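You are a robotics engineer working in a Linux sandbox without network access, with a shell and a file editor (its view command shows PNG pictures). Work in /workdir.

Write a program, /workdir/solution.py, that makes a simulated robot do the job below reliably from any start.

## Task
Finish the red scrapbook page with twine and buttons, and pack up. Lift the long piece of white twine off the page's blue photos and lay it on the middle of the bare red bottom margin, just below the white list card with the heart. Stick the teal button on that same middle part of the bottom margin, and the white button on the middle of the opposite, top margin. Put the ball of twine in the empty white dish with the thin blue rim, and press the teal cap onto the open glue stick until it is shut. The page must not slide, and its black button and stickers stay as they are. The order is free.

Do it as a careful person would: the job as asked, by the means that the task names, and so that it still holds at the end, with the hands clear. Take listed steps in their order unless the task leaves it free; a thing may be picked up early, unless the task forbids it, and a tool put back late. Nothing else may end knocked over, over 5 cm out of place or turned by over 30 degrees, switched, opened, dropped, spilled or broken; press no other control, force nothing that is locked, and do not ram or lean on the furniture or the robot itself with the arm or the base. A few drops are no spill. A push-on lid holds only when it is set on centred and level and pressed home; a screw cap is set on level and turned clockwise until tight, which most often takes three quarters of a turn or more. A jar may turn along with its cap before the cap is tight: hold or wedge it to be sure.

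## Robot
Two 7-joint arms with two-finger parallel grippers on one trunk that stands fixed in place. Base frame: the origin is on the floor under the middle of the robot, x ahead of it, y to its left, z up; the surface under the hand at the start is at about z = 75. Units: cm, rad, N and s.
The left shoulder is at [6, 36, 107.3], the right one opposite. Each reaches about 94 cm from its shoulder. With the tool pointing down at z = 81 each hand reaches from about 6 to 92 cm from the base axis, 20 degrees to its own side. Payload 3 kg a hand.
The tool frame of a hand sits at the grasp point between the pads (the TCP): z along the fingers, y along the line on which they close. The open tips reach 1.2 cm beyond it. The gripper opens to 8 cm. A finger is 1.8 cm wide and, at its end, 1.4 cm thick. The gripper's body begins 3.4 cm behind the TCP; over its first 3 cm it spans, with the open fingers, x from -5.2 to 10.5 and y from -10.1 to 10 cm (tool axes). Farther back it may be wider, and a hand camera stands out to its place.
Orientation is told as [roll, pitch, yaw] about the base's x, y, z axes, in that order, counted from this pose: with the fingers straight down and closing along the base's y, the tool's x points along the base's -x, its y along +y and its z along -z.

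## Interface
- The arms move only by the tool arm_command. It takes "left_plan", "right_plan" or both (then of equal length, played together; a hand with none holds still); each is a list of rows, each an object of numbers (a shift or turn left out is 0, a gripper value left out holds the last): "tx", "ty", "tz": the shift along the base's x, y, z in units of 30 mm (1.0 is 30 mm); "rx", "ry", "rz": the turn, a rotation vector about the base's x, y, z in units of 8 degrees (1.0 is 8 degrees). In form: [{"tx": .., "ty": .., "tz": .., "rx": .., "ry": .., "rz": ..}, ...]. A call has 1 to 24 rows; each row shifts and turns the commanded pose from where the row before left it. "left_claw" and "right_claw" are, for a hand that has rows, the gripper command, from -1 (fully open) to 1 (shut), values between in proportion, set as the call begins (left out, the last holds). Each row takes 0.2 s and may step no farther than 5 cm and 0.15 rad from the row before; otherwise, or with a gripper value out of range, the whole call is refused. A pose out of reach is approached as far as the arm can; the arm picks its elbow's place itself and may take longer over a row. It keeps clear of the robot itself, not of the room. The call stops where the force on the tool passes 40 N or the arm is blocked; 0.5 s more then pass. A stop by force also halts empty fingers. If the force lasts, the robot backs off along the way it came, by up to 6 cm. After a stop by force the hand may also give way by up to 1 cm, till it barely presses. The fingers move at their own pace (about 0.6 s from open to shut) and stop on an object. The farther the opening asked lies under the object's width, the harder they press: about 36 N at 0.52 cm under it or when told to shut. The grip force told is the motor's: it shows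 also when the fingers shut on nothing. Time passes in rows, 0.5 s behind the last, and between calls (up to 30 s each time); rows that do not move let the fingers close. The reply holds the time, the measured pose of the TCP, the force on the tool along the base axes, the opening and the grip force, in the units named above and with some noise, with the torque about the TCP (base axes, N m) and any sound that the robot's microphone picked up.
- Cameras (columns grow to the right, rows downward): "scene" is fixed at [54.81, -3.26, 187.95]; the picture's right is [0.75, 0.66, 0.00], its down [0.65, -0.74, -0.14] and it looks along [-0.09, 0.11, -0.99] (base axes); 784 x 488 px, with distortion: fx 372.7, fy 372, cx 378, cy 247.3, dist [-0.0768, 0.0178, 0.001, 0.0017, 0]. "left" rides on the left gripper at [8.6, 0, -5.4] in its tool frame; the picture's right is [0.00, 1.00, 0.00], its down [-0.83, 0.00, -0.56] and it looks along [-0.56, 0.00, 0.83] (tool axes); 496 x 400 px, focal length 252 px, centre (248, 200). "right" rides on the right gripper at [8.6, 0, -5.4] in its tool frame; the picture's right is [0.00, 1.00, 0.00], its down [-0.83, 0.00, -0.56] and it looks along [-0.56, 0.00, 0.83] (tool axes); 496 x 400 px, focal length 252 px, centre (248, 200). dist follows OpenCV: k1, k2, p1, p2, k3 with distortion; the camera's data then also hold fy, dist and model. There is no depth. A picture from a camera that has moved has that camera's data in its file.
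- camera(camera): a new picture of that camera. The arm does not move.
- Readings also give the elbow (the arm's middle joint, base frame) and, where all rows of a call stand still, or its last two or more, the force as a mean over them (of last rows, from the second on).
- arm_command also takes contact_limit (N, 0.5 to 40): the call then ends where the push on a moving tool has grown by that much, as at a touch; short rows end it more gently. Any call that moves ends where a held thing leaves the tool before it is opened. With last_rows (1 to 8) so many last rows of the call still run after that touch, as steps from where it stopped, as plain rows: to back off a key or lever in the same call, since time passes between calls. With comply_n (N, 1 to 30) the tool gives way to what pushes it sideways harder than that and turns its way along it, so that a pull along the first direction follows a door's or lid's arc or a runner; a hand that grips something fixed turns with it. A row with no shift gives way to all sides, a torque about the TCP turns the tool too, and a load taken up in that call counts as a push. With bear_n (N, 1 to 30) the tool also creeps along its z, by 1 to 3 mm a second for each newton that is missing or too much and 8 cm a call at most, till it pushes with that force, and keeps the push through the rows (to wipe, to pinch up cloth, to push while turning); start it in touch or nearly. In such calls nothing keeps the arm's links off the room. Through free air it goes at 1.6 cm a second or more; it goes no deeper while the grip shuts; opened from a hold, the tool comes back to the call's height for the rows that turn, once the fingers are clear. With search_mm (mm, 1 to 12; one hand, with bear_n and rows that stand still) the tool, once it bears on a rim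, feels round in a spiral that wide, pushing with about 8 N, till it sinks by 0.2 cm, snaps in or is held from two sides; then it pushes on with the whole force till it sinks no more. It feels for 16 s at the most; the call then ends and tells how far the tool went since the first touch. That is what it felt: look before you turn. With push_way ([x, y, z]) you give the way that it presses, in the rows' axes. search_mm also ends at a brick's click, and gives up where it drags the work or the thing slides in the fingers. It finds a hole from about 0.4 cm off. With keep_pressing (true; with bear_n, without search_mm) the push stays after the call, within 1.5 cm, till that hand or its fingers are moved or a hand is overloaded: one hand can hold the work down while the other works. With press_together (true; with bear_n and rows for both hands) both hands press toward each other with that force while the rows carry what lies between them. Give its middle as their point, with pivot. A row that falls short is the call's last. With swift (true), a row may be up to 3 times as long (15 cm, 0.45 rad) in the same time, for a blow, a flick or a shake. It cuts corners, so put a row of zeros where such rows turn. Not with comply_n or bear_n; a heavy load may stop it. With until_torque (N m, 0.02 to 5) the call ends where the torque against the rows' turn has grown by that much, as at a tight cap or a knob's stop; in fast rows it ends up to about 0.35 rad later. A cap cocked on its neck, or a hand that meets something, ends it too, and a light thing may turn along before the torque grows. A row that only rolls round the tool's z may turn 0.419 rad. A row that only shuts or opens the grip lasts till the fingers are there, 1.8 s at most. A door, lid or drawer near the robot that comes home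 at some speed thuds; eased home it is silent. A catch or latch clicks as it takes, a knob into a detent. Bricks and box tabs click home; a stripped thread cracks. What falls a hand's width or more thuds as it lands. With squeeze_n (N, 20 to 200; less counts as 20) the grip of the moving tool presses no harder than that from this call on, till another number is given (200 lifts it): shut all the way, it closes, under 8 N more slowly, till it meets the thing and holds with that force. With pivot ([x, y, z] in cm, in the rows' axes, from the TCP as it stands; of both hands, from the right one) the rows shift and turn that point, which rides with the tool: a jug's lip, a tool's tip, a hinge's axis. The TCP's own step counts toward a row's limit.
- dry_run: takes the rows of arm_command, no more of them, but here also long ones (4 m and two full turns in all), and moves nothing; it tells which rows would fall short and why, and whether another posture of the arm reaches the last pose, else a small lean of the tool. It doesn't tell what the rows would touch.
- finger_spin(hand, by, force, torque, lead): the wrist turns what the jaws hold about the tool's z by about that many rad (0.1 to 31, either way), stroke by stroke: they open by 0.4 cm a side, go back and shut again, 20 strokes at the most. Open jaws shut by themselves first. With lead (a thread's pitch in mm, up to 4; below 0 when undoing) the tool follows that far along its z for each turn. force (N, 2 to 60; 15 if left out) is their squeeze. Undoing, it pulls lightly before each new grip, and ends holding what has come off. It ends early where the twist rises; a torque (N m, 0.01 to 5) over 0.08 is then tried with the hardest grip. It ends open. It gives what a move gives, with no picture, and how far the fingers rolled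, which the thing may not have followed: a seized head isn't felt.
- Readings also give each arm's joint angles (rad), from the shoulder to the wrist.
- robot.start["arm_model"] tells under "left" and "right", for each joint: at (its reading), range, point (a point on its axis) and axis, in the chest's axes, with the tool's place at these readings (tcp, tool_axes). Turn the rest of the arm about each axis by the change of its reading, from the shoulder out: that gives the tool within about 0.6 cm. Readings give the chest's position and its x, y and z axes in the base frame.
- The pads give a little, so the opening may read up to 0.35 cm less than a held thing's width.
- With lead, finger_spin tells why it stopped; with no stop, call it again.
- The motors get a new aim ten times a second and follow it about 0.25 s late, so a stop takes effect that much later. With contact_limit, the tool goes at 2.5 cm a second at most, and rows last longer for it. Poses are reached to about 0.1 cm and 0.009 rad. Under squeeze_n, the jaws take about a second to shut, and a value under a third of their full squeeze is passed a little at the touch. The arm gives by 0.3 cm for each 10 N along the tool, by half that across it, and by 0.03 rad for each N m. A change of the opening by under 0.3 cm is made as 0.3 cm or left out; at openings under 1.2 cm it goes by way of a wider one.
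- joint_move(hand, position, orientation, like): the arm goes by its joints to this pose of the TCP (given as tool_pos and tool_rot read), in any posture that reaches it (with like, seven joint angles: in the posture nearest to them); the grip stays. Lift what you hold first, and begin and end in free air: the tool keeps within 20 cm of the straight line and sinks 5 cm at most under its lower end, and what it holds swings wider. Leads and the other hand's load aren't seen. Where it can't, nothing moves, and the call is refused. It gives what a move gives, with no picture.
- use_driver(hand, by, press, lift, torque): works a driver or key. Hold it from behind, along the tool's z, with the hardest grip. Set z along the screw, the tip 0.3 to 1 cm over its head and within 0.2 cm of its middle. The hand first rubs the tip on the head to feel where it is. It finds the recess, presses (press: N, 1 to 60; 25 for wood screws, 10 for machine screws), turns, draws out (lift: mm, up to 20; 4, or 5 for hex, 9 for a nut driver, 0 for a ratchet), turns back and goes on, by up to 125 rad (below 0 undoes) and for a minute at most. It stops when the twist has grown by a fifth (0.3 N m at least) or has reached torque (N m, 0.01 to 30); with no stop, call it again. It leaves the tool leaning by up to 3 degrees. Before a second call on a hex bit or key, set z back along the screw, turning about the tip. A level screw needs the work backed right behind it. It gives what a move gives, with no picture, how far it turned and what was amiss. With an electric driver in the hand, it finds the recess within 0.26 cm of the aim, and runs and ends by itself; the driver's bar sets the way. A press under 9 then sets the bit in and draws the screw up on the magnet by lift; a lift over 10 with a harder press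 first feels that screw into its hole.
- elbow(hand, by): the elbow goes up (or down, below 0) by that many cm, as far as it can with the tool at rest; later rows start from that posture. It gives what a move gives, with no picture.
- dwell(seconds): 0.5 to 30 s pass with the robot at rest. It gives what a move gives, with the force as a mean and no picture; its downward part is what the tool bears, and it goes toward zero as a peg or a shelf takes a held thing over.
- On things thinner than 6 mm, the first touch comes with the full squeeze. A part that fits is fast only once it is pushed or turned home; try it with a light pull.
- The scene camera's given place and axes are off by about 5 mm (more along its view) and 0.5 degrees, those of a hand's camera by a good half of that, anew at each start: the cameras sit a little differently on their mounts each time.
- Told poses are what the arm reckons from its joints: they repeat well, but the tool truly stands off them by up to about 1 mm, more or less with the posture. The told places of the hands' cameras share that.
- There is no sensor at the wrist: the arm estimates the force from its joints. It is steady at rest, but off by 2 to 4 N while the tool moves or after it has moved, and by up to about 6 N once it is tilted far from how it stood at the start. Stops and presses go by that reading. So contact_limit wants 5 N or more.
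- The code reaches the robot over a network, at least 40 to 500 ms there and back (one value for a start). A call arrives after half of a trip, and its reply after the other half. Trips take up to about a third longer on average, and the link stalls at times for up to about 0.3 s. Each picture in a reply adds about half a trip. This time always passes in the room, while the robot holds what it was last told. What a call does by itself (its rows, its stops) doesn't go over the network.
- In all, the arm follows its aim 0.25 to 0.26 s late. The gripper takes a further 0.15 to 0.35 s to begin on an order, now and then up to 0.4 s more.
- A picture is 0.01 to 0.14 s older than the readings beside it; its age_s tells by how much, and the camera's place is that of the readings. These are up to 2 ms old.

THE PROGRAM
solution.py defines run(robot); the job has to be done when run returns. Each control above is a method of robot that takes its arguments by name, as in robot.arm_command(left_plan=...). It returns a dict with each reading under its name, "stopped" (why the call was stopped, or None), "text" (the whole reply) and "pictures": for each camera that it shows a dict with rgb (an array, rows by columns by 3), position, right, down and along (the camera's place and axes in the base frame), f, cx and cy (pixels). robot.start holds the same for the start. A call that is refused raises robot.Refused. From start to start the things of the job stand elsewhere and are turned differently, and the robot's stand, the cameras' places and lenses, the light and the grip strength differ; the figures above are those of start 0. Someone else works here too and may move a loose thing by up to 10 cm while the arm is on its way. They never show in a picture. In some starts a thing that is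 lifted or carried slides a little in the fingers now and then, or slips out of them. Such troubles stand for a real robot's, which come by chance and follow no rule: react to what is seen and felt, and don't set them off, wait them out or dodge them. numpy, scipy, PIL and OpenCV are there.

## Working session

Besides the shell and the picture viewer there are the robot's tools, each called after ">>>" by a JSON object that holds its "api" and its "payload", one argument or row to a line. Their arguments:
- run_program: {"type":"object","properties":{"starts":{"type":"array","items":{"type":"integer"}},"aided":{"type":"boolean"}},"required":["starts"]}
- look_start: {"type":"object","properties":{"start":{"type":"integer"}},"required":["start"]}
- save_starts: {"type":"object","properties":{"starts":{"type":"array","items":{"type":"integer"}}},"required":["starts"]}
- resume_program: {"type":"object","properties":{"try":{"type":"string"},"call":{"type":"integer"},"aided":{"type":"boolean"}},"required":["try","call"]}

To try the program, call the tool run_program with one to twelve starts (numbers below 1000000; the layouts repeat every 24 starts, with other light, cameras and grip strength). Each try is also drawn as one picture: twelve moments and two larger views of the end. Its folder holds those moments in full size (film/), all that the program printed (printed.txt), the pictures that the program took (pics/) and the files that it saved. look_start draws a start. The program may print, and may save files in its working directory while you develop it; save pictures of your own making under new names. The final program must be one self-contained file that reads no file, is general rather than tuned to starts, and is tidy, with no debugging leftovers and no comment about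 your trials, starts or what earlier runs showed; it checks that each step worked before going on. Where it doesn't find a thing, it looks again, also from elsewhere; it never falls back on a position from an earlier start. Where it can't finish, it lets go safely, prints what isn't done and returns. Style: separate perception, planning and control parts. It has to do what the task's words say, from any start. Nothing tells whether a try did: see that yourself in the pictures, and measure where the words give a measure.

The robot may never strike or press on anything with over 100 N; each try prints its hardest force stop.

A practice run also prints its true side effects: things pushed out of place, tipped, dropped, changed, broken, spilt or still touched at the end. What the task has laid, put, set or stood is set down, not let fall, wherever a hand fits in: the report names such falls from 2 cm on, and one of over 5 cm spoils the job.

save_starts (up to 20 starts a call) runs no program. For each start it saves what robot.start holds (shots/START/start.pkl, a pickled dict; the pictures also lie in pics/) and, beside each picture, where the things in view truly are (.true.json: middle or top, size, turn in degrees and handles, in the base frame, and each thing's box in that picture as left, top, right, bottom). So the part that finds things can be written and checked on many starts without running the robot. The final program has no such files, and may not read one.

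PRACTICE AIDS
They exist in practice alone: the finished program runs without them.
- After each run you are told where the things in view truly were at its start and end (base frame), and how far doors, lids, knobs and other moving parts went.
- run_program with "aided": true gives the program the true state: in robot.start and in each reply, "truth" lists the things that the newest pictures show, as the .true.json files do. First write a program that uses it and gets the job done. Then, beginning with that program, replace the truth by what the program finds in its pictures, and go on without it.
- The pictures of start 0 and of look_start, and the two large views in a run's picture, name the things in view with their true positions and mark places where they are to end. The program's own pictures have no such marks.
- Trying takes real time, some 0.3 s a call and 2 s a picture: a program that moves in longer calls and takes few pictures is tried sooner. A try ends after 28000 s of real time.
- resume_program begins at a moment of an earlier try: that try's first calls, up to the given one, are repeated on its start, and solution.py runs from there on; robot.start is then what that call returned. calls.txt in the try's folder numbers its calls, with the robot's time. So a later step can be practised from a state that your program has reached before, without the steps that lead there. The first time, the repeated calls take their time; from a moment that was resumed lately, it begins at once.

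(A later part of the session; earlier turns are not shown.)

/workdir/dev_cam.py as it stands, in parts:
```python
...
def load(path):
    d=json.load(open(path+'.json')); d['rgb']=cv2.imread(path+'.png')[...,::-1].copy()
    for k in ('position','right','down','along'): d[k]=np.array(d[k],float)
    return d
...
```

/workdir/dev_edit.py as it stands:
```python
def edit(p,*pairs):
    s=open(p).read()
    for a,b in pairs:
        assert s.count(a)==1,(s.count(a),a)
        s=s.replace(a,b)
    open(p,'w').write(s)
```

View /workdir/runs/035_start161/film.png

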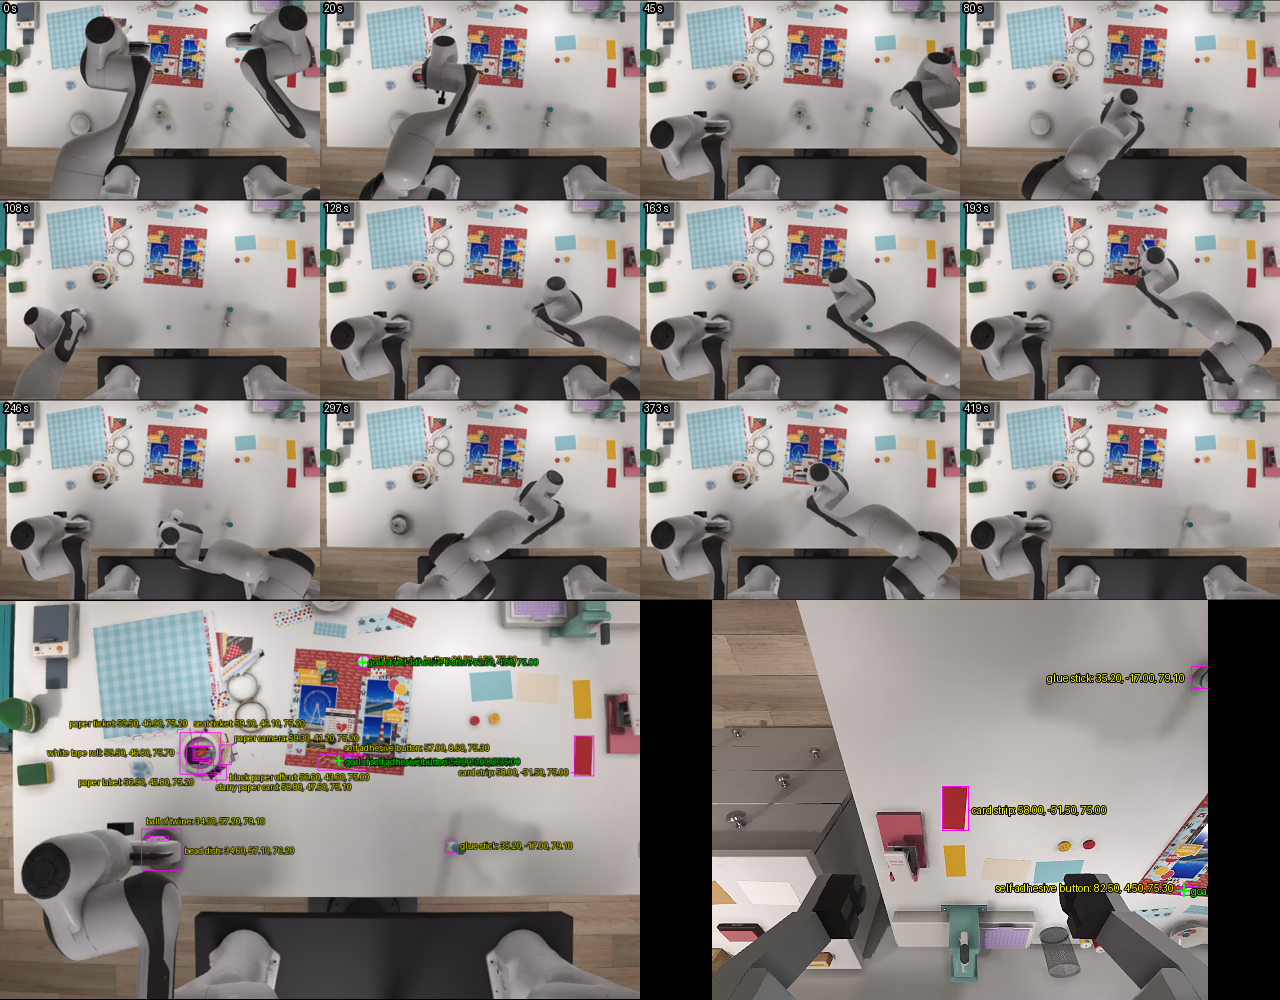

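```bash
cd /workdir && cat dev_upic.py; cat dev_log.py; ls runs/035_start161 runs/035_start161/film; ls runs/035_start161/pics | wc -l; cat dev_build.sh; cat dev_stub.py | head -80
```

```text
"""Views of an unaided run without log (offset taken as 0)."""
import glob,os,cv2,numpy as np,built as B
from dev_pic import picfiles,loadpic
class URun:
    def __init__(s,d):
        s.d='runs/'+d.replace('_','_start'); s.files=picfiles(s.d); s.side=[f[:-4].split('_')[-1] for f in s.files]; s.cam={}
        s.calls=[int(l.split()[0]) for l in open(s.d+'/calls.txt') if l.split()[-1]=='camera']
        for side in set(s.side):
            s.cam[side]=B.HandCamera(np.zeros(3)); s.cam[side].calibrate([loadpic(f) for f,x in zip(s.files,s.side) if x==side][:5])
    def view(s,i,w=8.0): return B.View(loadpic(s.files[i]),s.cam[s.side[i]],w)
def sheet(r,idx,n=4,z=0.8,out='view/a.png'):
    T=[]
    for i in idx:
        t=cv2.resize(cv2.imread(r.files[i]),None,fx=z,fy=z); cv2.putText(t,f'{i} c{r.calls[i]}',(3,14),0,0.5,(0,255,0),1); T.append(t)
    T+=[T[0]*0]*(-len(T)%n); cv2.imwrite(out,np.vstack([np.hstack(T[k:k+n]) for k in range(0,len(T),n)]))
if __name__=='__main__':
    import sys; sheet(URun(sys.argv[1]),[int(a) for a in sys.argv[2:]])
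import sys,re
d=sys.argv[1]; a=int(sys.argv[2]) if len(sys.argv)>2 else 0; b=int(sys.argv[3]) if len(sys.argv)>3 else 9999; pat=sys.argv[4] if len(sys.argv)>4 else ''
if not d.startswith('runs'): d='runs/'+d.replace('_','_start')
last={}; n=0
for l in open(d+'/log.txt'):
    l=l.rstrip(); m=re.match(r'(\d+) (\S*) (.*)',l)
    if m:
        n=int(m[1]); rest=m[3]; st=m[2].split('/')
        if rest.startswith('cam'):
            tr=dict(re.findall(r'(\w+):(\[[^\]]*\])',rest)); ch={k:v for k,v in tr.items() if last.get(k)!=v}; last.update(tr)
            rest=rest[:5]+' '+' '.join(k+v for k,v in ch.items())
        rest=rest.replace('arm ','').replace("'squeeze_n': ",'sq').replace("'contact_limit': ",'cl').replace("'left_claw': ",'').replace("'right_claw': ",'')
        rest=re.sub(r'STOP stopped in row (\d+) \(\w+ hand\): the force on the tool changed by as much as was asked.*?( HEARD|$)',r'TOUCH\1\2',rest)
        rest=re.sub(r'\s+',' ',rest).replace('[ ','[').replace(' ]',']'); rest=re.sub(r' g[\d.]+','',rest); rest=rest if 'Q' in pat else re.sub(r' q\[.*?\]','',rest)
        l=f"{n} {'/'.join(st[-2:])} {rest}"; full=m[2]+l
    else: full=l; l=re.sub(r'\s+',' ',l)
    if a<=n<=b and re.search(pat,full): print(l[:260])
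runs/035_start161:
calls.txt
film
film.png
pics
printed.txt
solution.py

runs/035_start161/film:
00_0s.png
01_20s.png
02_45s.png
03_80s.png
04_108s.png
05_128s.png
06_163s.png
07_193s.png
08_246s.png
09_297s.png
10_373s.png
11_419s.png
88
#!/bin/bash
cd /workdir; cat src/[0-9]_*.py > built.py
import sys; sys.path.insert(0,'/workdir')
import dev_run
def run(robot): dev_run.run(robot)
```

```bash
cd /workdir && cat dev_run.py; for d in runs/034_start*; do echo $d; grep -o "bottom[^ ]*:\[[^]]*\]\|bm:\[[^]]*\]" $d/log.txt | uniq | head; done; grep -m3 "cam" runs/034_start131/log.txt
```

```text
import built as B, numpy as np, json, traceback, sys, time, pickle
np.set_printoptions(precision=2,suppress=True,linewidth=200)
KEEP={'ball of twine':'ball','bead dish':'dish','glue stick':'stick','glue stick cap':'cap','long piece of twine':'twine','scrapbook page':'page'}
def short(truth):
    o={}
    for t in truth or []:
        n=KEEP.get(t['name'])
        if t['name']=='self-adhesive button': n={(2.3,0.6):'teal',(3.0,0.6):'white'}.get((t['size'][0],t['size'][2]))
        if n: o[n]=t.get('centre',t.get('top'))
    return o
class Spy:
    def __init__(s,robot):
        s.r=robot; s.start=robot.start; s.Refused=robot.Refused; s.f=open('log.txt','w'); s.n=0; s.side='left'
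    def __getattr__(s,name):
        def call(**kw):
            fr=sys._getframe(1); st=[]
            while fr and len(st)<9:
                if fr.f_code.co_filename.endswith('built.py') and not fr.f_code.co_name.startswith(('_','<')) and fr.f_code.co_name not in('run','attempt','move','picture','safely','do_and_check'): st.append(fr.f_code.co_name)
                fr=fr.f_back
            s.n+=1
            try: r=getattr(s.r,name)(**kw)
            except Exception as e:
                s.f.write(f'{s.n} {name} REFUSED {e}\n'); s.f.flush(); raise
            side=kw.get('camera') or next((k[:-5] for k in kw if k.endswith('_plan')),s.side); s.side=side
            opt={k:(round(v,2) if isinstance(v,float) else v) for k,v in kw.items() if not k.endswith('_plan') and k not in('camera','push_way')}
            line=f"{s.n} {'/'.join(st[::-1])} {name[:3]} {side[0]}{len(kw.get(side+'_plan',[])) or ''} {opt or ''}"
            if name=='camera' and 'clock' not in r: line+=' '+json.dumps(short(r.get('truth'))).replace('"','').replace(' ','')
            elif name=='dry_run': line+=' '+r['text'][:300].replace('\n',' ')
            else:
                line+=f" t{r['clock']:.1f} p{np.array(r[side+'_tool_pos'])} F{np.array(r[side+'_wrist_force']).round(1)} w{r[side+'_grip_width']} g{r[side+'_grasp_force']} q{np.array(r[side+'_joint angles'])[[2,4,5]].round(1)}"
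                if r.get('stopped'): line+=' STOP '+str(r['stopped'])
                if r.get('heard'): line+=' HEARD '+str(r['heard'])
                if name=='camera': line+=' '+json.dumps(short(r.get('truth'))).replace('"','').replace(' ','')
            s.f.write(line+'\n'); s.f.flush(); return r
        return call
def ticket():
    import os
    for n in range(999):
        try: os.mkdir(f'/tmp/tickets/{n}'); return n
        except FileExistsError: pass
        except Exception: return int(np.random.default_rng().integers(999))
def spy_on(spy,name,fmt):
    f=getattr(B,name)
    def g(*a,**k):
        r=f(*a,**k); t=fmt(r,*a,**k)
        if t: spy.f.write('   '+name+' '+t+'\n'); spy.f.flush()
        return r
    setattr(B,name,g)
def run(robot,tweak=None,main=None):
    spy=Spy(robot); charts=[]
    spy_on(spy,'find',lambda r,n,v,near,reach,*a:reach<20 and n+' '+' '.join('%s %.2f'%(s.xy,s.score) for s in r))
    spy_on(spy,'most_agreed',lambda r,S:'%s of %d'%(r,len(S)))
    spy_on(spy,'find_dish',lambda r,v,near,reach,**k:k and ' '.join('%s %.2f'%(s.xy,s.score) for s in r)+'.')
    spy_on(spy,'find_held_cap',lambda r,v,h:str(None if r is None else (r-v.tcp,v.tcp)))
    spy_on(spy,'drift',lambda r,*a:str(r))
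    spy_on(spy,'plan_lay',lambda r,rc,p,t,o:str(r and (p.local(r[0].xyz),round(r[0].yaw,2),p.local(r[-1].xyz)-B.BOTTOM_MARGIN.middle,round(r[-1].yaw,2))))
    spy_on(spy,'plan_nudge',lambda r,rc,p,t,*a:(charts.append(('nudge',p.middle,p.angle,t,r and [tuple(x) for x in r])),str(r and (p.local(r[0].xyz)-B.BOTTOM_MARGIN.middle,(r[1].xyz-r[0].xyz)[:2]@p.axes.T,round(r[1].yaw-r[0].yaw,2))))[1])
    spy_on(spy,'twine_is_tidy',lambda r,p,t:'%s share %.2f mid %s'%(r,(p.outside(B.BOTTOM_MARGIN,t)<0.1).mean(),p.local(t).mean(0)-B.BOTTOM_MARGIN.middle))
    spy_on(spy,'find_upright',lambda r,sh,*a:sh is B.SHUT_STICK_SHAPE and ' '.join('%s %.2f'%(s.xy,s.score) for s in r)+'.')
    spy_on(spy,'find_page',lambda r,v:'%s %s'%(r[0],r[1] and round(np.degrees(r[1].angle),2)))
    def laid(r,c,b):
        charts.append(('chart',c.middle,c.axes,c.mid_cell,np.uint8(np.clip(c.colour*150,0,255)),r,spy.n)); pickle.dump(charts,open('charts.pkl','wb'))
        return 'None' if r is None else '%d %s'%(len(r),r.mean(0))
    spy_on(spy,'find_laid_twine',laid)
    t=time.process_time()
    try:
        if tweak: tweak(ticket(),spy)
        job=B.Job(spy)
        for side,arm in job.arms.items(): spy.f.write('offset %s %.3f %.3f %.3f\n'%(side[0],*arm.camera.offset))
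        (main or B.Job.run)(job)
    except Exception as e:
        spy.f.write(traceback.format_exc()); print('CRASH',repr(e))
    spy.f.write('cpu %.0f\n'%(time.process_time()-t)); spy.f.close()
runs/034_start128
runs/034_start131
runs/034_start132
runs/034_start133
runs/034_start140
runs/034_start144
runs/034_start145
runs/034_start146
5 survey cam l  {twine:[67.8,-13.0,75.5],white:[38.7,-18.2,75.3],teal:[33.8,1.2,75.3],ball:[42.6,6.4,78.3],dish:[32.6,34.8,76.2],stick:[34.4,-28.7,79.1]}
7 survey cam l  {twine:[67.8,-13.0,75.5],white:[38.7,-18.2,75.3],teal:[33.8,1.2,75.3],ball:[42.6,6.4,78.3],dish:[32.6,34.8,76.2],stick:[34.4,-28.7,79.1]}
9 survey cam l  {twine:[67.8,-13.0,75.5],white:[38.7,-18.2,75.3],teal:[33.8,1.2,75.3],ball:[42.6,6.4,78.3],dish:[32.6,34.8,76.2],stick:[34.4,-28.7,79.1]}
```

```bash
cd /workdir && cat src/5_job.py
```

```text
# ======================================================================================
# The job
# ======================================================================================

class Job:
    """Keeps what is known of the table, and does the steps."""

    TRIES = 4
    NUDGES = 3
    SURVEY = {"left": ((38, 45), (54, 45), (54, 18), (44, 30), (37, 14)),       # places to look down on
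              "right": ((38, -8), (54, -8), (54, -32), (45, -20), (38, -32))}

    def __init__(self, robot):
        self.arms = {side: Arm(robot, side) for side in ("left", "right")}
        self.reaches = {side: arm.reach for side, arm in self.arms.items()}
        self.working = None     # the arm that is not at rest
        self.held = None        # the name of the thing in its hand, and the pose that picked it
        self.places = {}        # where each loose thing was last seen
        self.page = None
        self.page_home = None   # where its middle was first seen
        self.earlier = {}       # charts of parts of the page from before the twine was moved
        self.twine = None       # the twine's line as last seen
        self.laid = {}          # how each button was brought to its margin
        self.bumps = []         # where a button did not lie flat
        self.pressed = set()    # the stick and the buttons, once they are pressed
        self.survey_shifts = itertools.cycle(((0, 0), (-5, 7), (4, -7), (9, 5)))

    # ---- getting about

    def use(self, side):
        """Gives that arm, with the other one out of its way."""
        if self.working is not self.arms[side]:
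            self.rest()
        self.working = self.arms[side]
        return self.working

    def rest(self):
        for arm in self.arms.values():
            if distance(arm.aim.xyz, arm.reach.rest_pose().xyz) > 2:
                arm.go_to_rest()
        self.working = None

    def arm_for(self, xy):
        if self.working and self.working.reach.side * xy[1] > -10:
            return self.working
        return self.use("left" if xy[1] > 5 else "right")

    def obstacles(self, *without):
        tops = {"ball": DISH_FLOOR + SIZES["ball"].height}
        if "cap" not in self.places:
            tops["stick"] = TABLE + CAP_SEAT + SIZES["cap"].height
        return [Obstacle(xy, SIZES[name].radius + 0.1, tops.get(name, TABLE + SIZES[name].height))
                for name, xy in self.places.items() if name not in without]

    def foot(self, name):
        """The middle of a thing's underside, where it was last seen."""
        xy = self.places[name]
        if name == "ball" and distance(xy, self.places.get("dish", np.inf)) < 3:
            return at(xy, DISH_FLOOR)
        return at(xy, PAGE_TOP if self.page and self.page.covers(xy) else TABLE)

    # ---- looking

    def look_down_on(self, xy, height, arm=None, along=None):
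        arm = arm or self.arm_for(xy)
        arm.travel(arm.reach.viewpoint(xy, height, along))
        if arm.opening < OPEN - 0.5:
            arm.grip(OPEN)
        return arm.look()

    def survey(self):
        """Views of the near part of the table, each time from elsewhere. They calibrate the cameras."""
        views, shift = [], next(self.survey_shifts)
        for side, stands in self.SURVEY.items():
            arm, pictures = self.use(side), []
            arm.grip(OPEN)
            for xy in stands:
                arm.travel(arm.reach.viewpoint(np.add(xy, shift), 30))
                pictures.append(arm.picture())
            arm.camera.calibrate(pictures)
            views += [View(picture, arm.camera, OPEN) for picture in pictures]
        return views

    def note(self, names, views):
        """Notes where the views show these things."""
        for name in names:
            self.places.pop(name, None)
            if name in ("stick", "cap") and "teal button" in self.places:       # it has their colour
                radius, height = SIZES["teal button"]
                for view in views:
                    view.hide(cylinder(self.foot("teal button"), radius + 0.3, 0.0, height))
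            xy = most_agreed([s for view in views for s in find(name, view, view.origin[:2], 28)])
            if xy is not None:
                self.places[name] = xy

    def search(self, name):
        """Looks for a thing round where it was last seen, and then all over."""
        if name in self.places:
            last = self.places[name]
            self.note([name], [self.look_down_on(np.maximum(last + offset, (28, -np.inf)), 26)
                               for offset in ((-4, 0), (3, 7), (3, -7))])
        if name not in self.places:
            self.note([name], self.survey())
        if name not in self.places:
            raise Trouble(f"the {name} is not to be seen")

    def inspect(self, name):
        """Looks at a thing from close above, and searches for it if it is not there."""
        for _ in range(3):
            if name in self.places:
                aside = (3, 6) if name == "stick" else (0, 0)       # its glue hides its neck from above
                view = self.look_down_on(self.places[name] + aside, 14 + SIZES[name].height)
                seen = find(name, view, self.places[name], 3.0, self.foot(name)[2])
                if seen:
                    self.places[name] = seen[0].xy
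                    return
            self.search(name)
        raise Trouble(f"the {name} does not show from close by")

    def page_view(self, page, patch):
        arm = self.use(twine_side(self.reaches, page))
        return self.look_down_on(page.place(patch.middle), 18, arm, page.angle)

    def locate_page(self):
        """Finds the page from high above, and then its exact place from close by."""
        near = np.array([68.0, 0.0])
        for offset in ((0, 0), (0, 0), (-6, 4), (-6, -4), (0, 18), (0, -18)):
            overview = self.look_down_on(near + offset, 40)
            middle, page = find_page(overview)
            if page:
                break
            near = near if middle is None else middle
        else:
            raise Trouble("the page is not to be seen")
        view = self.page_view(page, BOTTOM_MARGIN)
        shift = drift(*(page_chart(each, page, BOTTOM_MARGIN) for each in (view, overview)))
        if shift is None:
            raise Trouble("the page does not show from close by")
        self.page = Page(page.place(shift), page.angle)
        if self.page_home is None:
            self.page_home = self.page.middle
            self.earlier["margin"] = page_chart(view, self.page, BOTTOM_MARGIN)
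        return view

    def track_page(self):
        """Makes sure of the page's place. Gives a view of its bottom margin."""
        if self.page is None:
            return self.locate_page()
        view = self.page_view(self.page, BOTTOM_MARGIN)
        shift = drift(page_chart(view, self.page, BOTTOM_MARGIN), self.earlier["margin"])
        if shift is None:
            return self.locate_page()
        self.page = Page(self.page.place(shift), self.page.angle)
        return view

    def page_has_stayed(self):
        self.track_page()
        return distance(self.page.middle, self.page_home) < 1.0

    # ---- picking, carrying and setting down

    def choose_transfer(self, name, spots, target):
        transfers = plan_transfers(self.reaches, name, self.foot(name), spots,
                                   self.obstacles(name), self.obstacles(name, target))
        for transfer in transfers[:5]:
            arm = self.use(transfer.side)
            hover = transfer.pick.raised(HOVER[name])
            try:
                arm.travel(hover)
            except OutOfReach:
                self.rest()
                continue
            above = transfer.place.at_height(SAFE_HEIGHT)
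            if arm.reaches(transfer.pick, hover, *arm.reach.swing(hover, above), transfer.place):
                return transfer
        raise Trouble(f"no hand can take the {name} to its place")

    def approach(self, name, spots, target=None):
        """Hovers over a thing till two looks agree on its place. Gives the way to take it."""
        transfer, steady = None, False
        for _ in range(10):
            if name not in self.places:
                self.search(name)
            if transfer is None:
                transfer, steady = self.choose_transfer(name, spots, target), False
                self.working.grip(GRASPS[name].opening)
            arm, expected = self.working, self.places[name]
            seen = find(name, arm.look(), expected, 2.0, self.foot(name)[2])
            if not seen:
                self.search(name)
                transfer = None
                continue
            self.places[name], shift = seen[0].xy, seen[0].xy - expected
            transfer = transfer._replace(pick=transfer.pick.shifted(shift))
            if steady and np.linalg.norm(shift) < 0.15:
                return transfer
            arm.travel(transfer.pick.raised(HOVER[name]))
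            transfer, steady = transfer if np.linalg.norm(shift) < 1 else None, True
        raise Trouble(f"the {name} was not seen at rest")

    def holds(self, name):
        return abs(self.working.opening - GRASPS[name].width) < 0.25 * GRASPS[name].width

    def pick_up(self, name, transfer, target=None):
        """Takes the thing under the hand and carries it over its place."""
        arm, pick = self.working, transfer.pick
        if name.endswith("button"):
            arm.descend(pick.raised(1.0))
            touch = arm.lower_to_touch(pick.xyz[2] - 0.6)
            if touch is None or touch > pick.xyz[2] + 0.25:
                raise Trouble(f"the fingertips did not come down beside the {name}")
            arm.back_off(TIP_GAP)
        else:
            arm.descend(pick)
        arm.grip(0.0, GRASPS[name].squeeze)
        if not self.holds(name):
            raise Trouble(f"the fingers shut to {arm.opening:.1f} cm, not on the {name}")
        self.held = name, pick
        self.carry(transfer.place, target)

    def carry(self, goal, target=None):
        arm, (name, pick) = self.working, self.held
        route = carry_route(arm.reach, name, arm.aim, goal, pick, self.obstacles(name, target))
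        arm.move(route[0], pace=arm.SLOW)
        if self.holds(name):
            arm.move(*route[1:], pace=arm.CARRY)
        if not self.holds(name):
            raise Trouble(f"the {name} slipped out of the fingers")

    def set_down(self, height):
        """Lowers the held thing till it bears, which is expected at that height of the TCP."""
        arm = self.working
        if arm.aim.xyz[2] > height + 2.5:
            arm.descend(arm.aim.at_height(height + 2.0))
        touch = arm.lower_to_touch(height - 1.0)
        if touch is None:
            raise Trouble(f"the {self.held[0]} met nothing to stand on")
        return touch

    def let_go(self):
        arm, (name, _) = self.working, self.held
        arm.grip(min(arm.opening + 1.0, OPEN) if name.endswith("button") else GRASPS[name].opening)
        self.held, self.places[name] = None, arm.aim.xyz[:2]
        arm.back_off(HOVER[name])

    def put_back(self):
        """Sets down what the hand still holds, where it was picked up."""
        if self.held and self.holds(self.held[0]):
            pick = self.held[1]
            self.carry(pick)
            self.set_down(pick.xyz[2])
            self.let_go()

    def withdraw(self):
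        """Lets go, low over what is under the hand, and takes the hand up."""
        arm = self.working
        if arm is None:
            return
        if self.held:
            if self.holds(self.held[0]):
                arm.lower_to_touch(self.held[1].xyz[2] - 0.5)
            self.places[self.held[0]], self.held = arm.aim.xyz[:2], None
        arm.grip(min(arm.opening + 1.0, OPEN))
        arm.back_off(max(SAFE_HEIGHT - arm.aim.xyz[2], 1.0))

    # ---- the ball

    def ball_is_packed(self):
        if "ball" not in self.places:
            return False
        for aside in ((0, 0), (4, 2)):
            view = self.look_down_on(self.places["ball"] + aside, 24)
            for dish in find_dish(view, self.places["ball"], 11, least_seen=0.6, empty=False):
                for ball in find("ball", view, dish.xy, 2.0, DISH_FLOOR):
                    self.places.update(dish=dish.xy, ball=ball.xy)
                    return True
        return False

    def pack_ball(self):
        self.inspect("dish")
        transfer = self.approach("ball", [Spot(at(self.places["dish"], DISH_FLOOR))], "dish")
        self.pick_up("ball", transfer, "dish")
        arm = self.working
        view = arm.look()
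        ball = arm.aim.xyz + transfer.goal - transfer.place.xyz
        view.hide(cylinder(ball, SIZES["ball"].radius, 0.5, SIZES["ball"].height - 0.5))
        seen = find_dish(view, ball[:2], 3.0, least_seen=0.3)
        if not seen:
            raise Trouble("the dish is not under the ball")
        self.places["dish"] = seen[0].xy
        arm.travel(arm.aim.shifted(seen[0].xy - ball[:2]))
        self.set_down(transfer.place.xyz[2])
        self.let_go()

    # ---- the glue stick

    def stick_is_shut(self):
        if "stick" not in self.pressed:
            return False
        for aside in ((3, 6), (3, -6)):
            view = self.look_down_on(self.places["stick"] + aside, 24)
            for stick in find_upright(SHUT_STICK_SHAPE, view, self.places["stick"], 11):
                if stick.score > 0.75:
                    self.places["stick"] = stick.xy
                    return True
        return False

    def line_up_cap(self):
        """Brings the held cap close over the stick. Gives the hand's pose with the cap home."""
        arm, foot = self.working, -CAP_HOLD * UP
        for count in range(8):
            view = arm.look()
            cap = find_held_cap(view, view.tcp + foot)
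            if cap is None:
                raise Trouble("the cap does not show between the fingers")
            foot = cap - view.tcp
            view.hide(cylinder(cap, SIZES["cap"].radius + 0.05, 0.0, SIZES["cap"].height))
            seen = find("stick", view, cap[:2], 3.0)
            if not seen:
                raise Trouble("the stick is not under the cap")
            self.places["stick"] = seen[0].xy
            miss = seen[0].xy - cap[:2]
            home = arm.aim.over(view.tcp[:2] + miss).at_height(TABLE + CAP_SEAT - foot[2])
            if count and np.linalg.norm(miss) < 0.06 + 0.03 * count:
                return home
            arm.travel(home.raised(SIZES["stick"].height - CAP_SEAT + 1.3))
        raise Trouble("the cap did not come to rest over the stick")

    def slide_cap_on(self, home):
        """Lowers the cap over the stick's neck; where its rim catches, again a little aside."""
        arm, seat = self.working, home.xyz[2]
        for aside in np.vstack([np.zeros((2, 2)), 0.1 * compass(6), 0.18 * compass(8)]):
            touch = arm.lower_to_touch(seat - 0.5)
            if touch is None or touch > seat + 1.7:
                break
            if touch < seat + 0.7:
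                return
            arm.back_off(0.4)
            arm.move(home.shifted(aside).at_height(touch + 0.4), pace=arm.SLOW)
        raise Trouble("the cap did not go over the neck of the stick")

    def shut_stick(self):
        self.pressed.discard("stick")
        self.inspect("stick")
        transfer = self.approach("cap", [Spot(at(self.places["stick"], TABLE + CAP_SEAT))], "stick")
        self.pick_up("cap", transfer, "stick")
        arm = self.working
        home = self.line_up_cap()
        self.slide_cap_on(home)
        if arm.press(15.0) > home.xyz[2] + 0.3:
            raise Trouble("the cap did not go home")
        arm.back_off(0.35)
        self.let_go()
        self.places.pop("cap")
        self.pressed.add("stick")

    # ---- the twine

    def find_twine(self):
        """Looks for the twine where the page has changed, and else on the photos."""
        self.twine = None
        view = self.track_page()
        if "photos" in self.earlier:
            chart = page_chart(view, self.page, BOTTOM_MARGIN)
            self.twine = find_laid_twine(chart, self.earlier["margin"])
        if self.twine is None:
            view = self.page_view(self.page, PHOTOS)
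            chart = page_chart(view, self.page, PHOTOS)
            if "photos" in self.earlier:
                self.twine = find_laid_twine(chart, self.earlier["photos"])
            if self.twine is None:
                self.twine = find_twine_on_photos(view, self.page)
            self.earlier.setdefault("photos", chart)
        if self.twine is None:
            raise Trouble("the twine is not to be seen")
        return self.twine

    def pinch(self, pose):
        """Takes the twine between the fingertips."""
        arm = self.working
        arm.travel(pose.raised(2.5))
        arm.grip(PINCH_OPENING)
        arm.descend(pose.raised(0.7))
        touch = arm.lower_to_touch(pose.xyz[2] - 0.5)
        if touch is None or touch > pose.xyz[2] + 0.3:
            raise Trouble("the fingertips did not come down beside the twine")
        arm.grip(0.0)

    def release_twine(self):
        self.working.grip(PINCH_OPENING)
        self.working.back_off(3.0)

    def carry_twine(self):
        """Lifts the twine whole and lays it along the bottom margin."""
        arm = self.working
        way = plan_lay(arm.reach, self.page, self.twine, self.obstacles())
        if way is None:
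            raise Trouble("the fingers do not get at the twine")
        pinch, over, *laying = way
        self.pinch(pinch)
        arm.move(pinch.at_height(over.xyz[2]), pace=1.5)
        arm.move(over, pace=arm.CARRY)
        arm.move(*laying, pace=arm.SLOW)
        self.release_twine()

    def nudge_twine(self, start, goal):
        """Moves a part of the twine a little way, close above the page."""
        self.pinch(start)
        self.working.move(start.raised(0.5), goal.raised(0.5), goal.raised(0.25), pace=0.4)
        self.release_twine()

    def twine_is_laid(self):
        twine = self.find_twine()
        return twine_is_on_margin(self.page, twine, share=0.5, depth=0.5)

    def lay_twine(self):
        self.find_twine()
        self.carry_twine()
        for _ in range(self.NUDGES):
            twine = self.find_twine()
            if twine_is_tidy(self.page, twine) or self.page.outside(BOTTOM_MARGIN, twine).mean() > 1.0:
                return
            way = plan_nudge(self.working.reach, self.page, twine, self.obstacles())
            if way is None:
                return
            self.nudge_twine(*way)

    # ---- the buttons

    def button_lies_on(self, name, margin):
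        """Looks for a button where it was laid, and tells whether it is on its margin."""
        if name not in self.laid:
            return False
        transfer = self.laid[name]
        arm = self.use(transfer.side)
        for height in (HOVER[name], HOVER[name] + 4):
            arm.travel(transfer.place.raised(height))
            arm.grip(GRASPS[name].opening)
            seen = find(name, arm.look(), transfer.goal[:2], 3.0, PAGE_TOP)
            if seen:
                self.places[name] = seen[0].xy
                return self.page.outside(margin, seen[0].xy) < -0.2
        return False

    def button_is_stuck(self, name, margin):
        return name in self.pressed and self.button_lies_on(name, margin)

    def lay_button(self, name, margin):
        if margin is TOP_MARGIN:
            spots = top_margin_spots(self.page)
        else:
            xy, _ = button_spot(self.page, self.bumps + ([] if self.twine is None else list(self.twine)))
            spots = [Spot(at(xy, PAGE_TOP), yaw=self.page.angle)]
        transfer = self.approach(name, spots)
        self.pick_up(name, transfer)
        self.set_down(transfer.place.xyz[2])
        self.let_go()
        self.laid[name] = transfer

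    def stick_button(self, name, margin):
        self.pressed.discard(name)
        if self.page is None:
            self.locate_page()
        if not self.button_lies_on(name, margin):
            self.laid.pop(name, None)
            self.lay_button(name, margin)
            if not self.button_lies_on(name, margin):
                raise Trouble(f"the {name} does not lie on its margin")
        arm = self.working
        face = at(self.places[name], PAGE_TOP + SIZES[name].height)
        top = fingertips_on(face, arm.aim.yaw, arm.aim.tilt)
        arm.grip(0.0)
        arm.descend(top.raised(1.0))
        if arm.lower_to_touch(top.xyz[2] - 0.8) is None:
            raise Trouble(f"the fingertips did not meet the {name}")
        height = arm.press(10.0)
        arm.back_off(4.0)
        if height > top.xyz[2] + 0.15:
            self.bumps.append(self.places[name])
            del self.laid[name]
            raise Trouble(f"the {name} does not lie flat")
        self.pressed.add(name)

    # ---- all of it

    def safely(self, aim, action):
        """Gives what an action gives, or False after trouble, with the hands made safe."""
        try:
            return action()
        except Trouble as trouble:
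            print(f"To {aim}: {trouble}.")
        for remedy in (self.put_back, self.withdraw, self.rest):
            try:
                remedy()
            except Trouble as trouble:
                print(f"In getting clear: {trouble}.")
        return False

    def attempt(self, aim, do, is_done):
        """Does a step till it is seen to be done. Tells whether it is."""
        for _ in range(self.TRIES):
            self.safely(aim, do)
            if self.safely(aim, is_done):
                return True
        return False

    def run(self):
        steps = [("put the ball in the dish", self.pack_ball, self.ball_is_packed),
                 ("shut the glue stick", self.shut_stick, self.stick_is_shut),
                 ("lay the twine", self.lay_twine, self.twine_is_laid)]
        steps += [(f"stick on the {name}", partial(self.stick_button, name, margin),
                   partial(self.button_is_stuck, name, margin))
                  for name, margin in (("teal button", BOTTOM_MARGIN), ("white button", TOP_MARGIN))]
        self.safely("look over the table", lambda: self.note(SIZES, self.survey()))
        for step in steps:
            self.attempt(*step)
        undone = [aim for aim, do, is_done in steps[::-1]
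                  if not (self.safely(aim, is_done) or self.attempt(aim, do, is_done))]
        if not self.safely("check the page", self.page_has_stayed):
            undone.append("keep the page from sliding")
        self.safely("take the hands away", self.rest)
        print("Not done: " + "; ".join(undone) + "." if undone else "All done.")


def run(robot):
    Job(robot).run()
```

```bash
cd /workdir && python - <<'E'
from dev_edit import edit
edit('dev_run.py',("'scrapbook page':'page'}","'scrapbook page':'page','page bottom margin':'bm','page top margin':'tm'}"))
E
cp dev_stub.py solution.py; cat shots/*/start.pkl >/dev/null 2>&1; python - <<'E'
import json,glob
f=sorted(glob.glob('/workdir/shots/*/pics/*scene*.true.json')+glob.glob('/workdir/shots/*/*scene*.true.json'))[0]
d=json.load(open(f)); d=d if isinstance(d,list) else d.get('things',d)
for t in d:
    if 'page' in t['name']: print(t)
E
```

```text
{'name': 'page bottom margin', 'top': [56.8, 5.4, 75.0], 'size': [11.0, 4.4], 'yaw': -95.0}
{'name': 'page top margin', 'top': [82.5, -0.4, 75.0], 'size': [12.0, 3.2], 'yaw': -95.0}
```

>>> {"api": "run_program", "payload": {
  "starts": [155,161],
  "aided": true
}}

```text
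start 155: the program ran to its end; ended at 387 s after 173 calls; force stops 0; side effects: none; picture: runs/036_start155/film.png
truly, at the start (base frame, cm): long piece of twine middle [67.8, -13.0, 75.5]; page bottom margin top [56.8, -4.5, 75.0], turned -95.0 degrees; self-adhesive button middle [38.7, -18.2, 75.3], turned 179.0 degrees; page top margin top [82.5, -10.4, 75.0], turned -95.0 degrees; self-adhesive button middle [33.8, 1.2, 75.3], turned 126.0 degrees; ball of twine middle [42.6, 6.4, 78.3], turned 63.0 degrees; bead dish middle [32.6, 34.8, 76.2], turned -15.0 degrees; glue stick middle [34.4, -28.7, 79.1], turned -63.0 degrees; glue stick cap middle [42.0, -34.0, 76.7], turned -90.0 degrees; self-adhesive button middle [67.0, -38.5, 75.3], turned -90.0 degrees; ticket booth sticker middle [68.3, -18.1, 75.6], turned -90.0 degrees; self-adhesive button middle [67.5, -43.5, 75.3], turned -65.0 degrees; self-adhesive button middle [62.1, -2.5, 75.4], turned -70.0 degrees; short piece of twine middle [64.1, -1.3, 75.3]; film strip paper middle [59.3, 24.0, 75.0], its own corners [[56.6, 24.8, 75.0], [57.7, 21.6, 75.0], [62.0, 23.1, 75.0], [61.0, 26.4, 75.0]], 100% lying open; scrapbook page middle [69.6, -7.0, 75.2], turned -95.0 degrees
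truly, at the end (base frame, cm): long piece of twine middle [56.8, -3.8, 75.1]; page bottom margin top [56.9, -4.5, 75.0], turned -95.0 degrees; self-adhesive button middle [82.4, -10.6, 75.3], turned -26.0 degrees; page top margin top [82.6, -10.4, 75.0], turned -95.0 degrees; self-adhesive button middle [57.2, -7.5, 75.3], turned 72.0 degrees; ball of twine middle [32.6, 34.9, 79.1], turned 100.0 degrees; bead dish middle [32.6, 34.8, 76.2], turned -15.0 degrees; glue stick middle [34.5, -28.8, 79.1], turned -63.0 degrees; glue stick cap middle [34.5, -28.8, 83.0], turned -79.0 degrees; blank photo paper middle [58.0, 61.5, 75.0], turned -84.0 degrees; card strip middle [58.0, -66.5, 75.0], turned -93.0 degrees; starry paper card middle [58.8, 32.6, 75.1], its own corners [[56.7, 36.1, 75.1], [56.2, 28.6, 75.1], [61.0, 29.1, 75.2], [61.2, 36.6, 75.2]], 100% lying open; desk cleaner bottle trigger middle [65.9, 79.0, 93.0], turned to -0.0 degrees (shut 0.0, open 20.0); white tape roll middle [59.4, 31.8, 75.7], turned -90.0 degrees; paper ticket middle [59.5, 31.9, 75.2], its own corners [[57.6, 32.7, 75.2], [59.5, 29.7, 75.2], [61.4, 31.0, 75.3], [59.4, 34.0, 75.2]], 100% lying open; seat ticket middle [59.2, 31.1, 75.2], its own corners [[58.0, 33.3, 75.2], [58.5, 28.6, 75.2], [60.2, 28.9, 75.2], [60.1, 33.6, 75.2]], 100% lying open
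truly, parts that move: desk cleaner bottle trigger turns from 0 (shut) to 20 (open) degrees: -0 at the start, -0 to -0 on the way, -0 at the end
All done.

start 161: the program ran to its end; ended at 500 s after 221 calls; force stops 0; side effects: none; picture: runs/036_start161/film.png
truly, at the start (base frame, cm): long piece of twine middle [67.8, 1.9, 75.5]; page bottom margin top [56.8, 10.4, 75.0], turned -95.0 degrees; self-adhesive button middle [43.8, -8.4, 75.3], turned 58.0 degrees; page top margin top [82.5, 4.6, 75.0], turned -95.0 degrees; self-adhesive button middle [33.0, 11.7, 75.3], turned -47.0 degrees; ball of twine middle [40.7, 16.1, 78.3], turned -116.0 degrees; bead dish middle [34.6, 57.1, 76.2], turned 115.0 degrees; glue stick middle [35.1, -17.1, 79.1], turned 57.0 degrees; self-adhesive button middle [67.0, -23.5, 75.3], turned -90.0 degrees; self-adhesive button middle [67.5, -28.5, 75.3], turned -65.0 degrees; ticket booth sticker middle [68.3, -3.1, 75.6], turned -90.0 degrees; card middle [76.0, -28.0, 75.0], turned -86.0 degrees; brown tape roll middle [68.7, 33.6, 75.3], turned -90.0 degrees; film strip paper middle [59.3, 38.9, 75.0], its own corners [[56.6, 39.8, 75.0], [57.7, 36.6, 75.0], [62.0, 38.1, 75.0], [61.0, 41.3, 75.0]], 100% lying open; paper film frame middle [63.2, 40.6, 75.3], its own corners [[61.7, 41.1, 75.2], [62.1, 39.4, 75.2], [64.6, 40.1, 75.3], [64.2, 41.9, 75.3]], 100% lying open; paper camera middle [59.3, 41.2, 75.2], its own corners [[57.5, 43.4, 75.2], [56.4, 40.8, 75.2], [61.1, 38.9, 75.2], [62.2, 41.5, 75.3]], 100% lying open
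truly, at the end (base frame, cm): long piece of twine middle [57.2, 11.5, 75.1]; page bottom margin top [56.8, 10.4, 75.0], turned -95.0 degrees; self-adhesive button middle [82.5, 4.6, 75.3], turned -170.0 degrees; page top margin top [82.5, 4.6, 75.0], turned -95.0 degrees; self-adhesive button middle [57.6, 7.8, 75.3], turned -148.0 degrees; ball of twine middle [34.6, 57.0, 79.1], turned -50.0 degrees; bead dish middle [34.6, 57.1, 76.2], turned 115.0 degrees; glue stick middle [35.2, -17.1, 79.1], turned 57.0 degrees; paper label middle [56.9, 45.8, 75.2], its own corners [[56.9, 47.2, 75.2], [56.4, 44.5, 75.2], [56.9, 44.3, 75.2], [57.4, 47.1, 75.2]], 100% lying open; black paper offcut middle [56.6, 43.6, 75.0], its own corners [[52.5, 44.2, 75.0], [55.8, 40.1, 75.0], [60.4, 42.5, 75.0], [57.6, 47.7, 75.0]], 100% lying open; card strip middle [58.0, -51.5, 75.0], turned -93.0 degrees; small paper flag middle [57.4, 44.3, 75.2], its own corners [[57.0, 44.0, 75.2], [57.0, 43.9, 75.2], [57.8, 43.6, 75.2], [57.7, 45.7, 75.2]], 100% lying open; white tape roll middle [59.5, 46.8, 75.7], turned -90.0 degrees; starry paper card middle [58.8, 47.6, 75.1], its own corners [[56.7, 51.1, 75.1], [56.3, 43.6, 75.1], [61.0, 44.1, 75.2], [61.2, 51.6, 75.2]], 100% lying open; seat ticket middle [59.2, 46.1, 75.2], its own corners [[58.0, 48.3, 75.2], [58.6, 43.6, 75.2], [60.2, 43.9, 75.2], [60.1, 48.6, 75.2]], 100% lying open; paper ticket middle [59.5, 46.9, 75.2], its own corners [[57.6, 47.7, 75.2], [59.6, 44.7, 75.2], [61.4, 46.0, 75.3], [59.4, 49.0, 75.2]], 100% lying open
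truly, parts that move: punch lever turns from -14 (shut) to 0 (open) degrees: -14 at the start, -14 to -14 on the way, -14 at the end; punch ram slides from -1 (shut) to 14 (open) mm: 12.2 at the start, 12.2 to 12.2 on the way, 12.2 at the end; desk cleaner bottle trigger turns from 0 (shut) to 20 (open) degrees: -0 at the start, -0 to -0 on the way, -0 at the end
To stick on the teal button: the right hand was stopped in row 12 (right hand): the held thing left the tool; the commanded pose is now the measured one.
All done.
```

```bash
cd /workdir && cp ckpt_035.py solution.py && sed -n 1,400p src/2_page.py | grep -n "def \|class " ; sed -n '/^def drift/,/^def /p' src/2_page.py; sed -n '/^class Page/,/^def /p' src/2_page.py; sed -n '/^def page_chart/,/^def /p' src/2_page.py; head -5 runs/035_start161/calls.txt
```

```text
5:class Page:
8:    def __init__(self, middle, angle):
12:    def place(self, local):
15:    def local(self, xy):
18:    def outside(self, patch, xy):
23:    def covers(self, xy):
26:    def level(self, xy, grown=0.0):
32:def find_page(view):
50:def paleness(chart):
55:def ridges(chart, image, count=16):
69:def follow_ridge(chart, evidence, known, angles):
102:def trace_twine(chart, evidence, allowed):
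120:def find_twine_on_photos(view, page):
137:def page_chart(view, page, patch):
143:def drift(chart, before):
157:def find_laid_twine(chart, before):
def drift(chart, before):
    """How far the print in a chart lies from that in an earlier one, along the chart's axes.

    Gives None if the two do not match.
    """
    reach = int(1.5 * chart.scale)
    new, old = ((c.blur(c.light, 0.08) - c.blur(c.light, 0.5)) * cv2.erode(c.seen, np.ones((21, 21)))
                for c in (chart, before))
    match = cv2.matchTemplate(new, old[reach:-reach, reach:-reach], cv2.TM_CCORR_NORMED)
    match = cv2.resize(match, None, fx=5, fy=5, interpolation=cv2.INTER_CUBIC)
    peak = np.array(np.unravel_index(match.argmax(), match.shape))
    return ((peak - 2) / 5 - reach) / chart.scale if match.max() > 0.4 else None


def find_laid_twine(chart, before):
class Page:
    """Where the page lies. Its own axes point to its top and to its left."""

    def __init__(self, middle, angle):
        self.middle, self.angle = np.asarray(middle, float), wrapped(angle)
        self.axes = heading(angle + np.array([0, np.pi / 2]))

    def place(self, local):
        return self.middle + np.asarray(local) @ self.axes

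    def local(self, xy):
        return (np.asarray(xy)[..., :2] - self.middle) @ self.axes.T

    def outside(self, patch, xy):
        """How far places lie outside a patch; below 0 inside it."""
        beyond = np.abs(self.local(xy) - patch.middle) - patch.half
        return np.linalg.norm(np.maximum(beyond, 0), axis=-1) + np.minimum(beyond.max(axis=-1), 0)

    def covers(self, xy):
        return np.abs(self.local(xy)).max(axis=-1) < PAGE_HALF

    def level(self, xy, grown=0.0):
        """The height of the topmost paper at these places, were each layer so much wider all round."""
        return np.max([np.where(self.outside(patch, xy) < grown, top, TABLE) for patch, top in LAYERS],
                      axis=0)


def find_page(view):
def page_chart(view, page, patch):
    """A patch of the page with all that is near it."""
    return Chart(view, page.place(patch.middle), np.maximum(patch.half + 5, (9, 13)), TABLE + 0.2, 20,
                 page.axes)


def drift(chart, before):
1 3.3 s arm_command
2 7.1 s arm_command
3 8.1 s arm_command
4 10.7 s arm_command
5 10.9 s camera
```

```bash
cd /workdir && cat src/4_control.py
```

```text
# ======================================================================================
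# Control
# ======================================================================================

class Trouble(Exception):
    """A step did not go as planned; it may be tried again."""


class OutOfReach(Trouble):
    """A hand fell short of its pose without meeting anything."""


class Arm:
    """One arm with its gripper and camera.

    Rows are steps from the pose last commanded, so the arm keeps `base`, where it takes that
    pose to be. `aim` is where the hand is meant to be.
    """

    FAST, CARRY, SLOW, CREEP = 4.5, 2.0, 0.7, 0.07      # cm a row

    def __init__(self, robot, side):
        self.robot, self.side, self.reading = robot, side, robot.start
        model = robot.start["arm_model"][side]
        self.reach = Reach(np.add(robot.start["chest position"], model["point"][0]), model["range"][-1])
        self.easy_posture = model["at"]
        self.aim = self._rebase()
        seat = self.aim.xyz + tool_axes(self.base_rotation) @ HandCamera.SEAT
        self.camera = HandCamera(np.array(robot.start["pictures"][side]["position"]) - seat)

    def read(self, name):
        return np.array(self.reading[f"{self.side}_{name}"], float)

    @property
    def opening(self):
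        return float(self.read("grip_width"))

    def _rebase(self):
        """Goes on from the pose that the arm reads, and gives it."""
        self.base_rotation = Rotation.from_euler("xyz", self.read("tool_rot"))
        matrix = self.base_rotation.as_matrix()
        yaw, tilt = np.arctan2(-matrix[0, 1], matrix[1, 1]), np.arctan2(-matrix[2, 0], matrix[2, 2])
        self.base = self.reach.unwound(Pose(self.read("tool_pos"), yaw, tilt))
        return self.base

    def _steps(self, poses, pace, turn):
        return [step for a, b in zip((self.base, *poses), poses) for step in a.steps_to(b, pace, turn)]

    def _rows(self, steps):
        rows, xyz, rotation = [], self.base.xyz, self.base_rotation
        for pose in steps:
            shift = (pose.xyz - xyz) / 3
            spin = np.degrees((pose.rotation * rotation.inv()).as_rotvec()) / 8
            rows.append(dict(zip(("tx", "ty", "tz", "rx", "ry", "rz"), map(float, (*shift, *spin)))))
            xyz, rotation = pose.xyz, pose.rotation
        return rows

    def _call(self, control, **arguments):
        try:
            return control(**arguments)
        except self.robot.Refused as refusal:
            raise Trouble(f"the robot refused: {refusal}") from refusal

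    def _command(self, rows, **options):
        self.reading = self._call(self.robot.arm_command, **{f"{self.side}_plan": rows}, **options)
        return self.reading["stopped"]

    def _follow(self, poses, pace, rest, **options):
        """Plays the rows through these poses. Gives why it was stopped on the way, or None."""
        steps = self._steps(poses, pace, 0.14 if pace >= self.CARRY else 0.08) + [poses[-1]] * rest
        for first in range(0, len(steps), 24):
            part = steps[first:first + 24]
            stopped = self._command(self._rows(part), **options)
            if stopped or distance(self.read("tool_pos"), part[-1].xyz) > 1.5:
                self.aim = self._rebase()
                return stopped
            self.aim, self.base, self.base_rotation = part[-1], part[-1], part[-1].rotation
        return None

    def reaches(self, *poses):
        """Whether the arm can go through these poses from where it is."""
        rows = self._rows(self._steps(poses, 40.0, 0.7)[:24])
        return "fall short" not in self._call(self.robot.dry_run, **{f"{self.side}_plan": rows})["text"]

    def move(self, *poses, pace=FAST, **options):
        """Moves through poses in free air, and settles at the last."""
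        stopped = self._follow(poses, pace, 2, **options)
        stands, goal = self._rebase(), poses[-1]
        if stopped:
            raise Trouble(f"the {self.side} hand was {stopped}")
        askew = (self.base_rotation * goal.rotation.inv()).magnitude()
        if distance(stands.xyz, goal.xyz) > 0.5 or askew > 0.05:
            self.aim = stands
            raise OutOfReach(f"the {self.side} hand did not get to {np.round(goal.xyz, 1)}")

    def travel(self, goal):
        """Goes to a pose; unless that is close, by way of the safe height."""
        start = self.aim
        if distance(start.xyz, goal.xyz) < 1.5 and abs(goal.yaw - start.yaw) < 0.1:
            return self.move(goal, pace=self.SLOW)
        up, over = (pose.at_height(max(pose.xyz[2], SAFE_HEIGHT)) for pose in (start, goal))
        return self.move(up, *self.reach.swing(up, over), goal)

    def descend(self, pose):
        """Goes down to a pose among things, ready to stop at a touch."""
        self.move(pose, pace=0.4, contact_limit=8.0)

    def lower_to_touch(self, lowest):
        """Creeps down till it touches. Gives the TCP's height then, or None."""
        stopped = self._follow([self.aim.at_height(lowest)], self.CREEP, 0, contact_limit=5.0)
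        return float(self.aim.xyz[2]) if stopped else None

    def press(self, force):
        """Presses straight down for a moment on what it touches. Gives the TCP's height then."""
        self._command([{}] * 8, bear_n=force, push_way=[0.0, 0.0, -1.0])
        self.aim = self._rebase()
        return float(self.aim.xyz[2])

    def back_off(self, height):
        """Rises by about so much after a touch or a push."""
        self._follow([self.aim.raised(height)], self.SLOW, 2)
        self.aim = self._rebase()

    def go_to_rest(self):
        """Goes to the pose of rest; from a twisted posture, by the joints."""
        rest = self.reach.rest_pose()
        try:
            self.travel(rest)
            if abs(self.read("joint angles")[2] - self.easy_posture[2]) < 1.0:
                return
        except OutOfReach:
            self.back_off(max(rest.xyz[2] - self.aim.xyz[2], 0.5))
        self.reading = self._call(self.robot.joint_move, hand=self.side, position=rest.xyz.tolist(),
                                  orientation=[0.0, 0.0, 0.0], like=self.easy_posture)
        self.aim = self._rebase()

    def grip(self, opening, squeeze=200):
        """Sets the fingers and gives the opening that they come to."""
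        self._command([{}], squeeze_n=squeeze, **{f"{self.side}_claw": float(1 - 2 * opening / OPEN)})
        return self.opening

    def picture(self):
        return self._call(self.robot.camera, camera=self.side)["pictures"][self.side]

    def look(self):
        return View(self.picture(), self.camera, self.opening)
```

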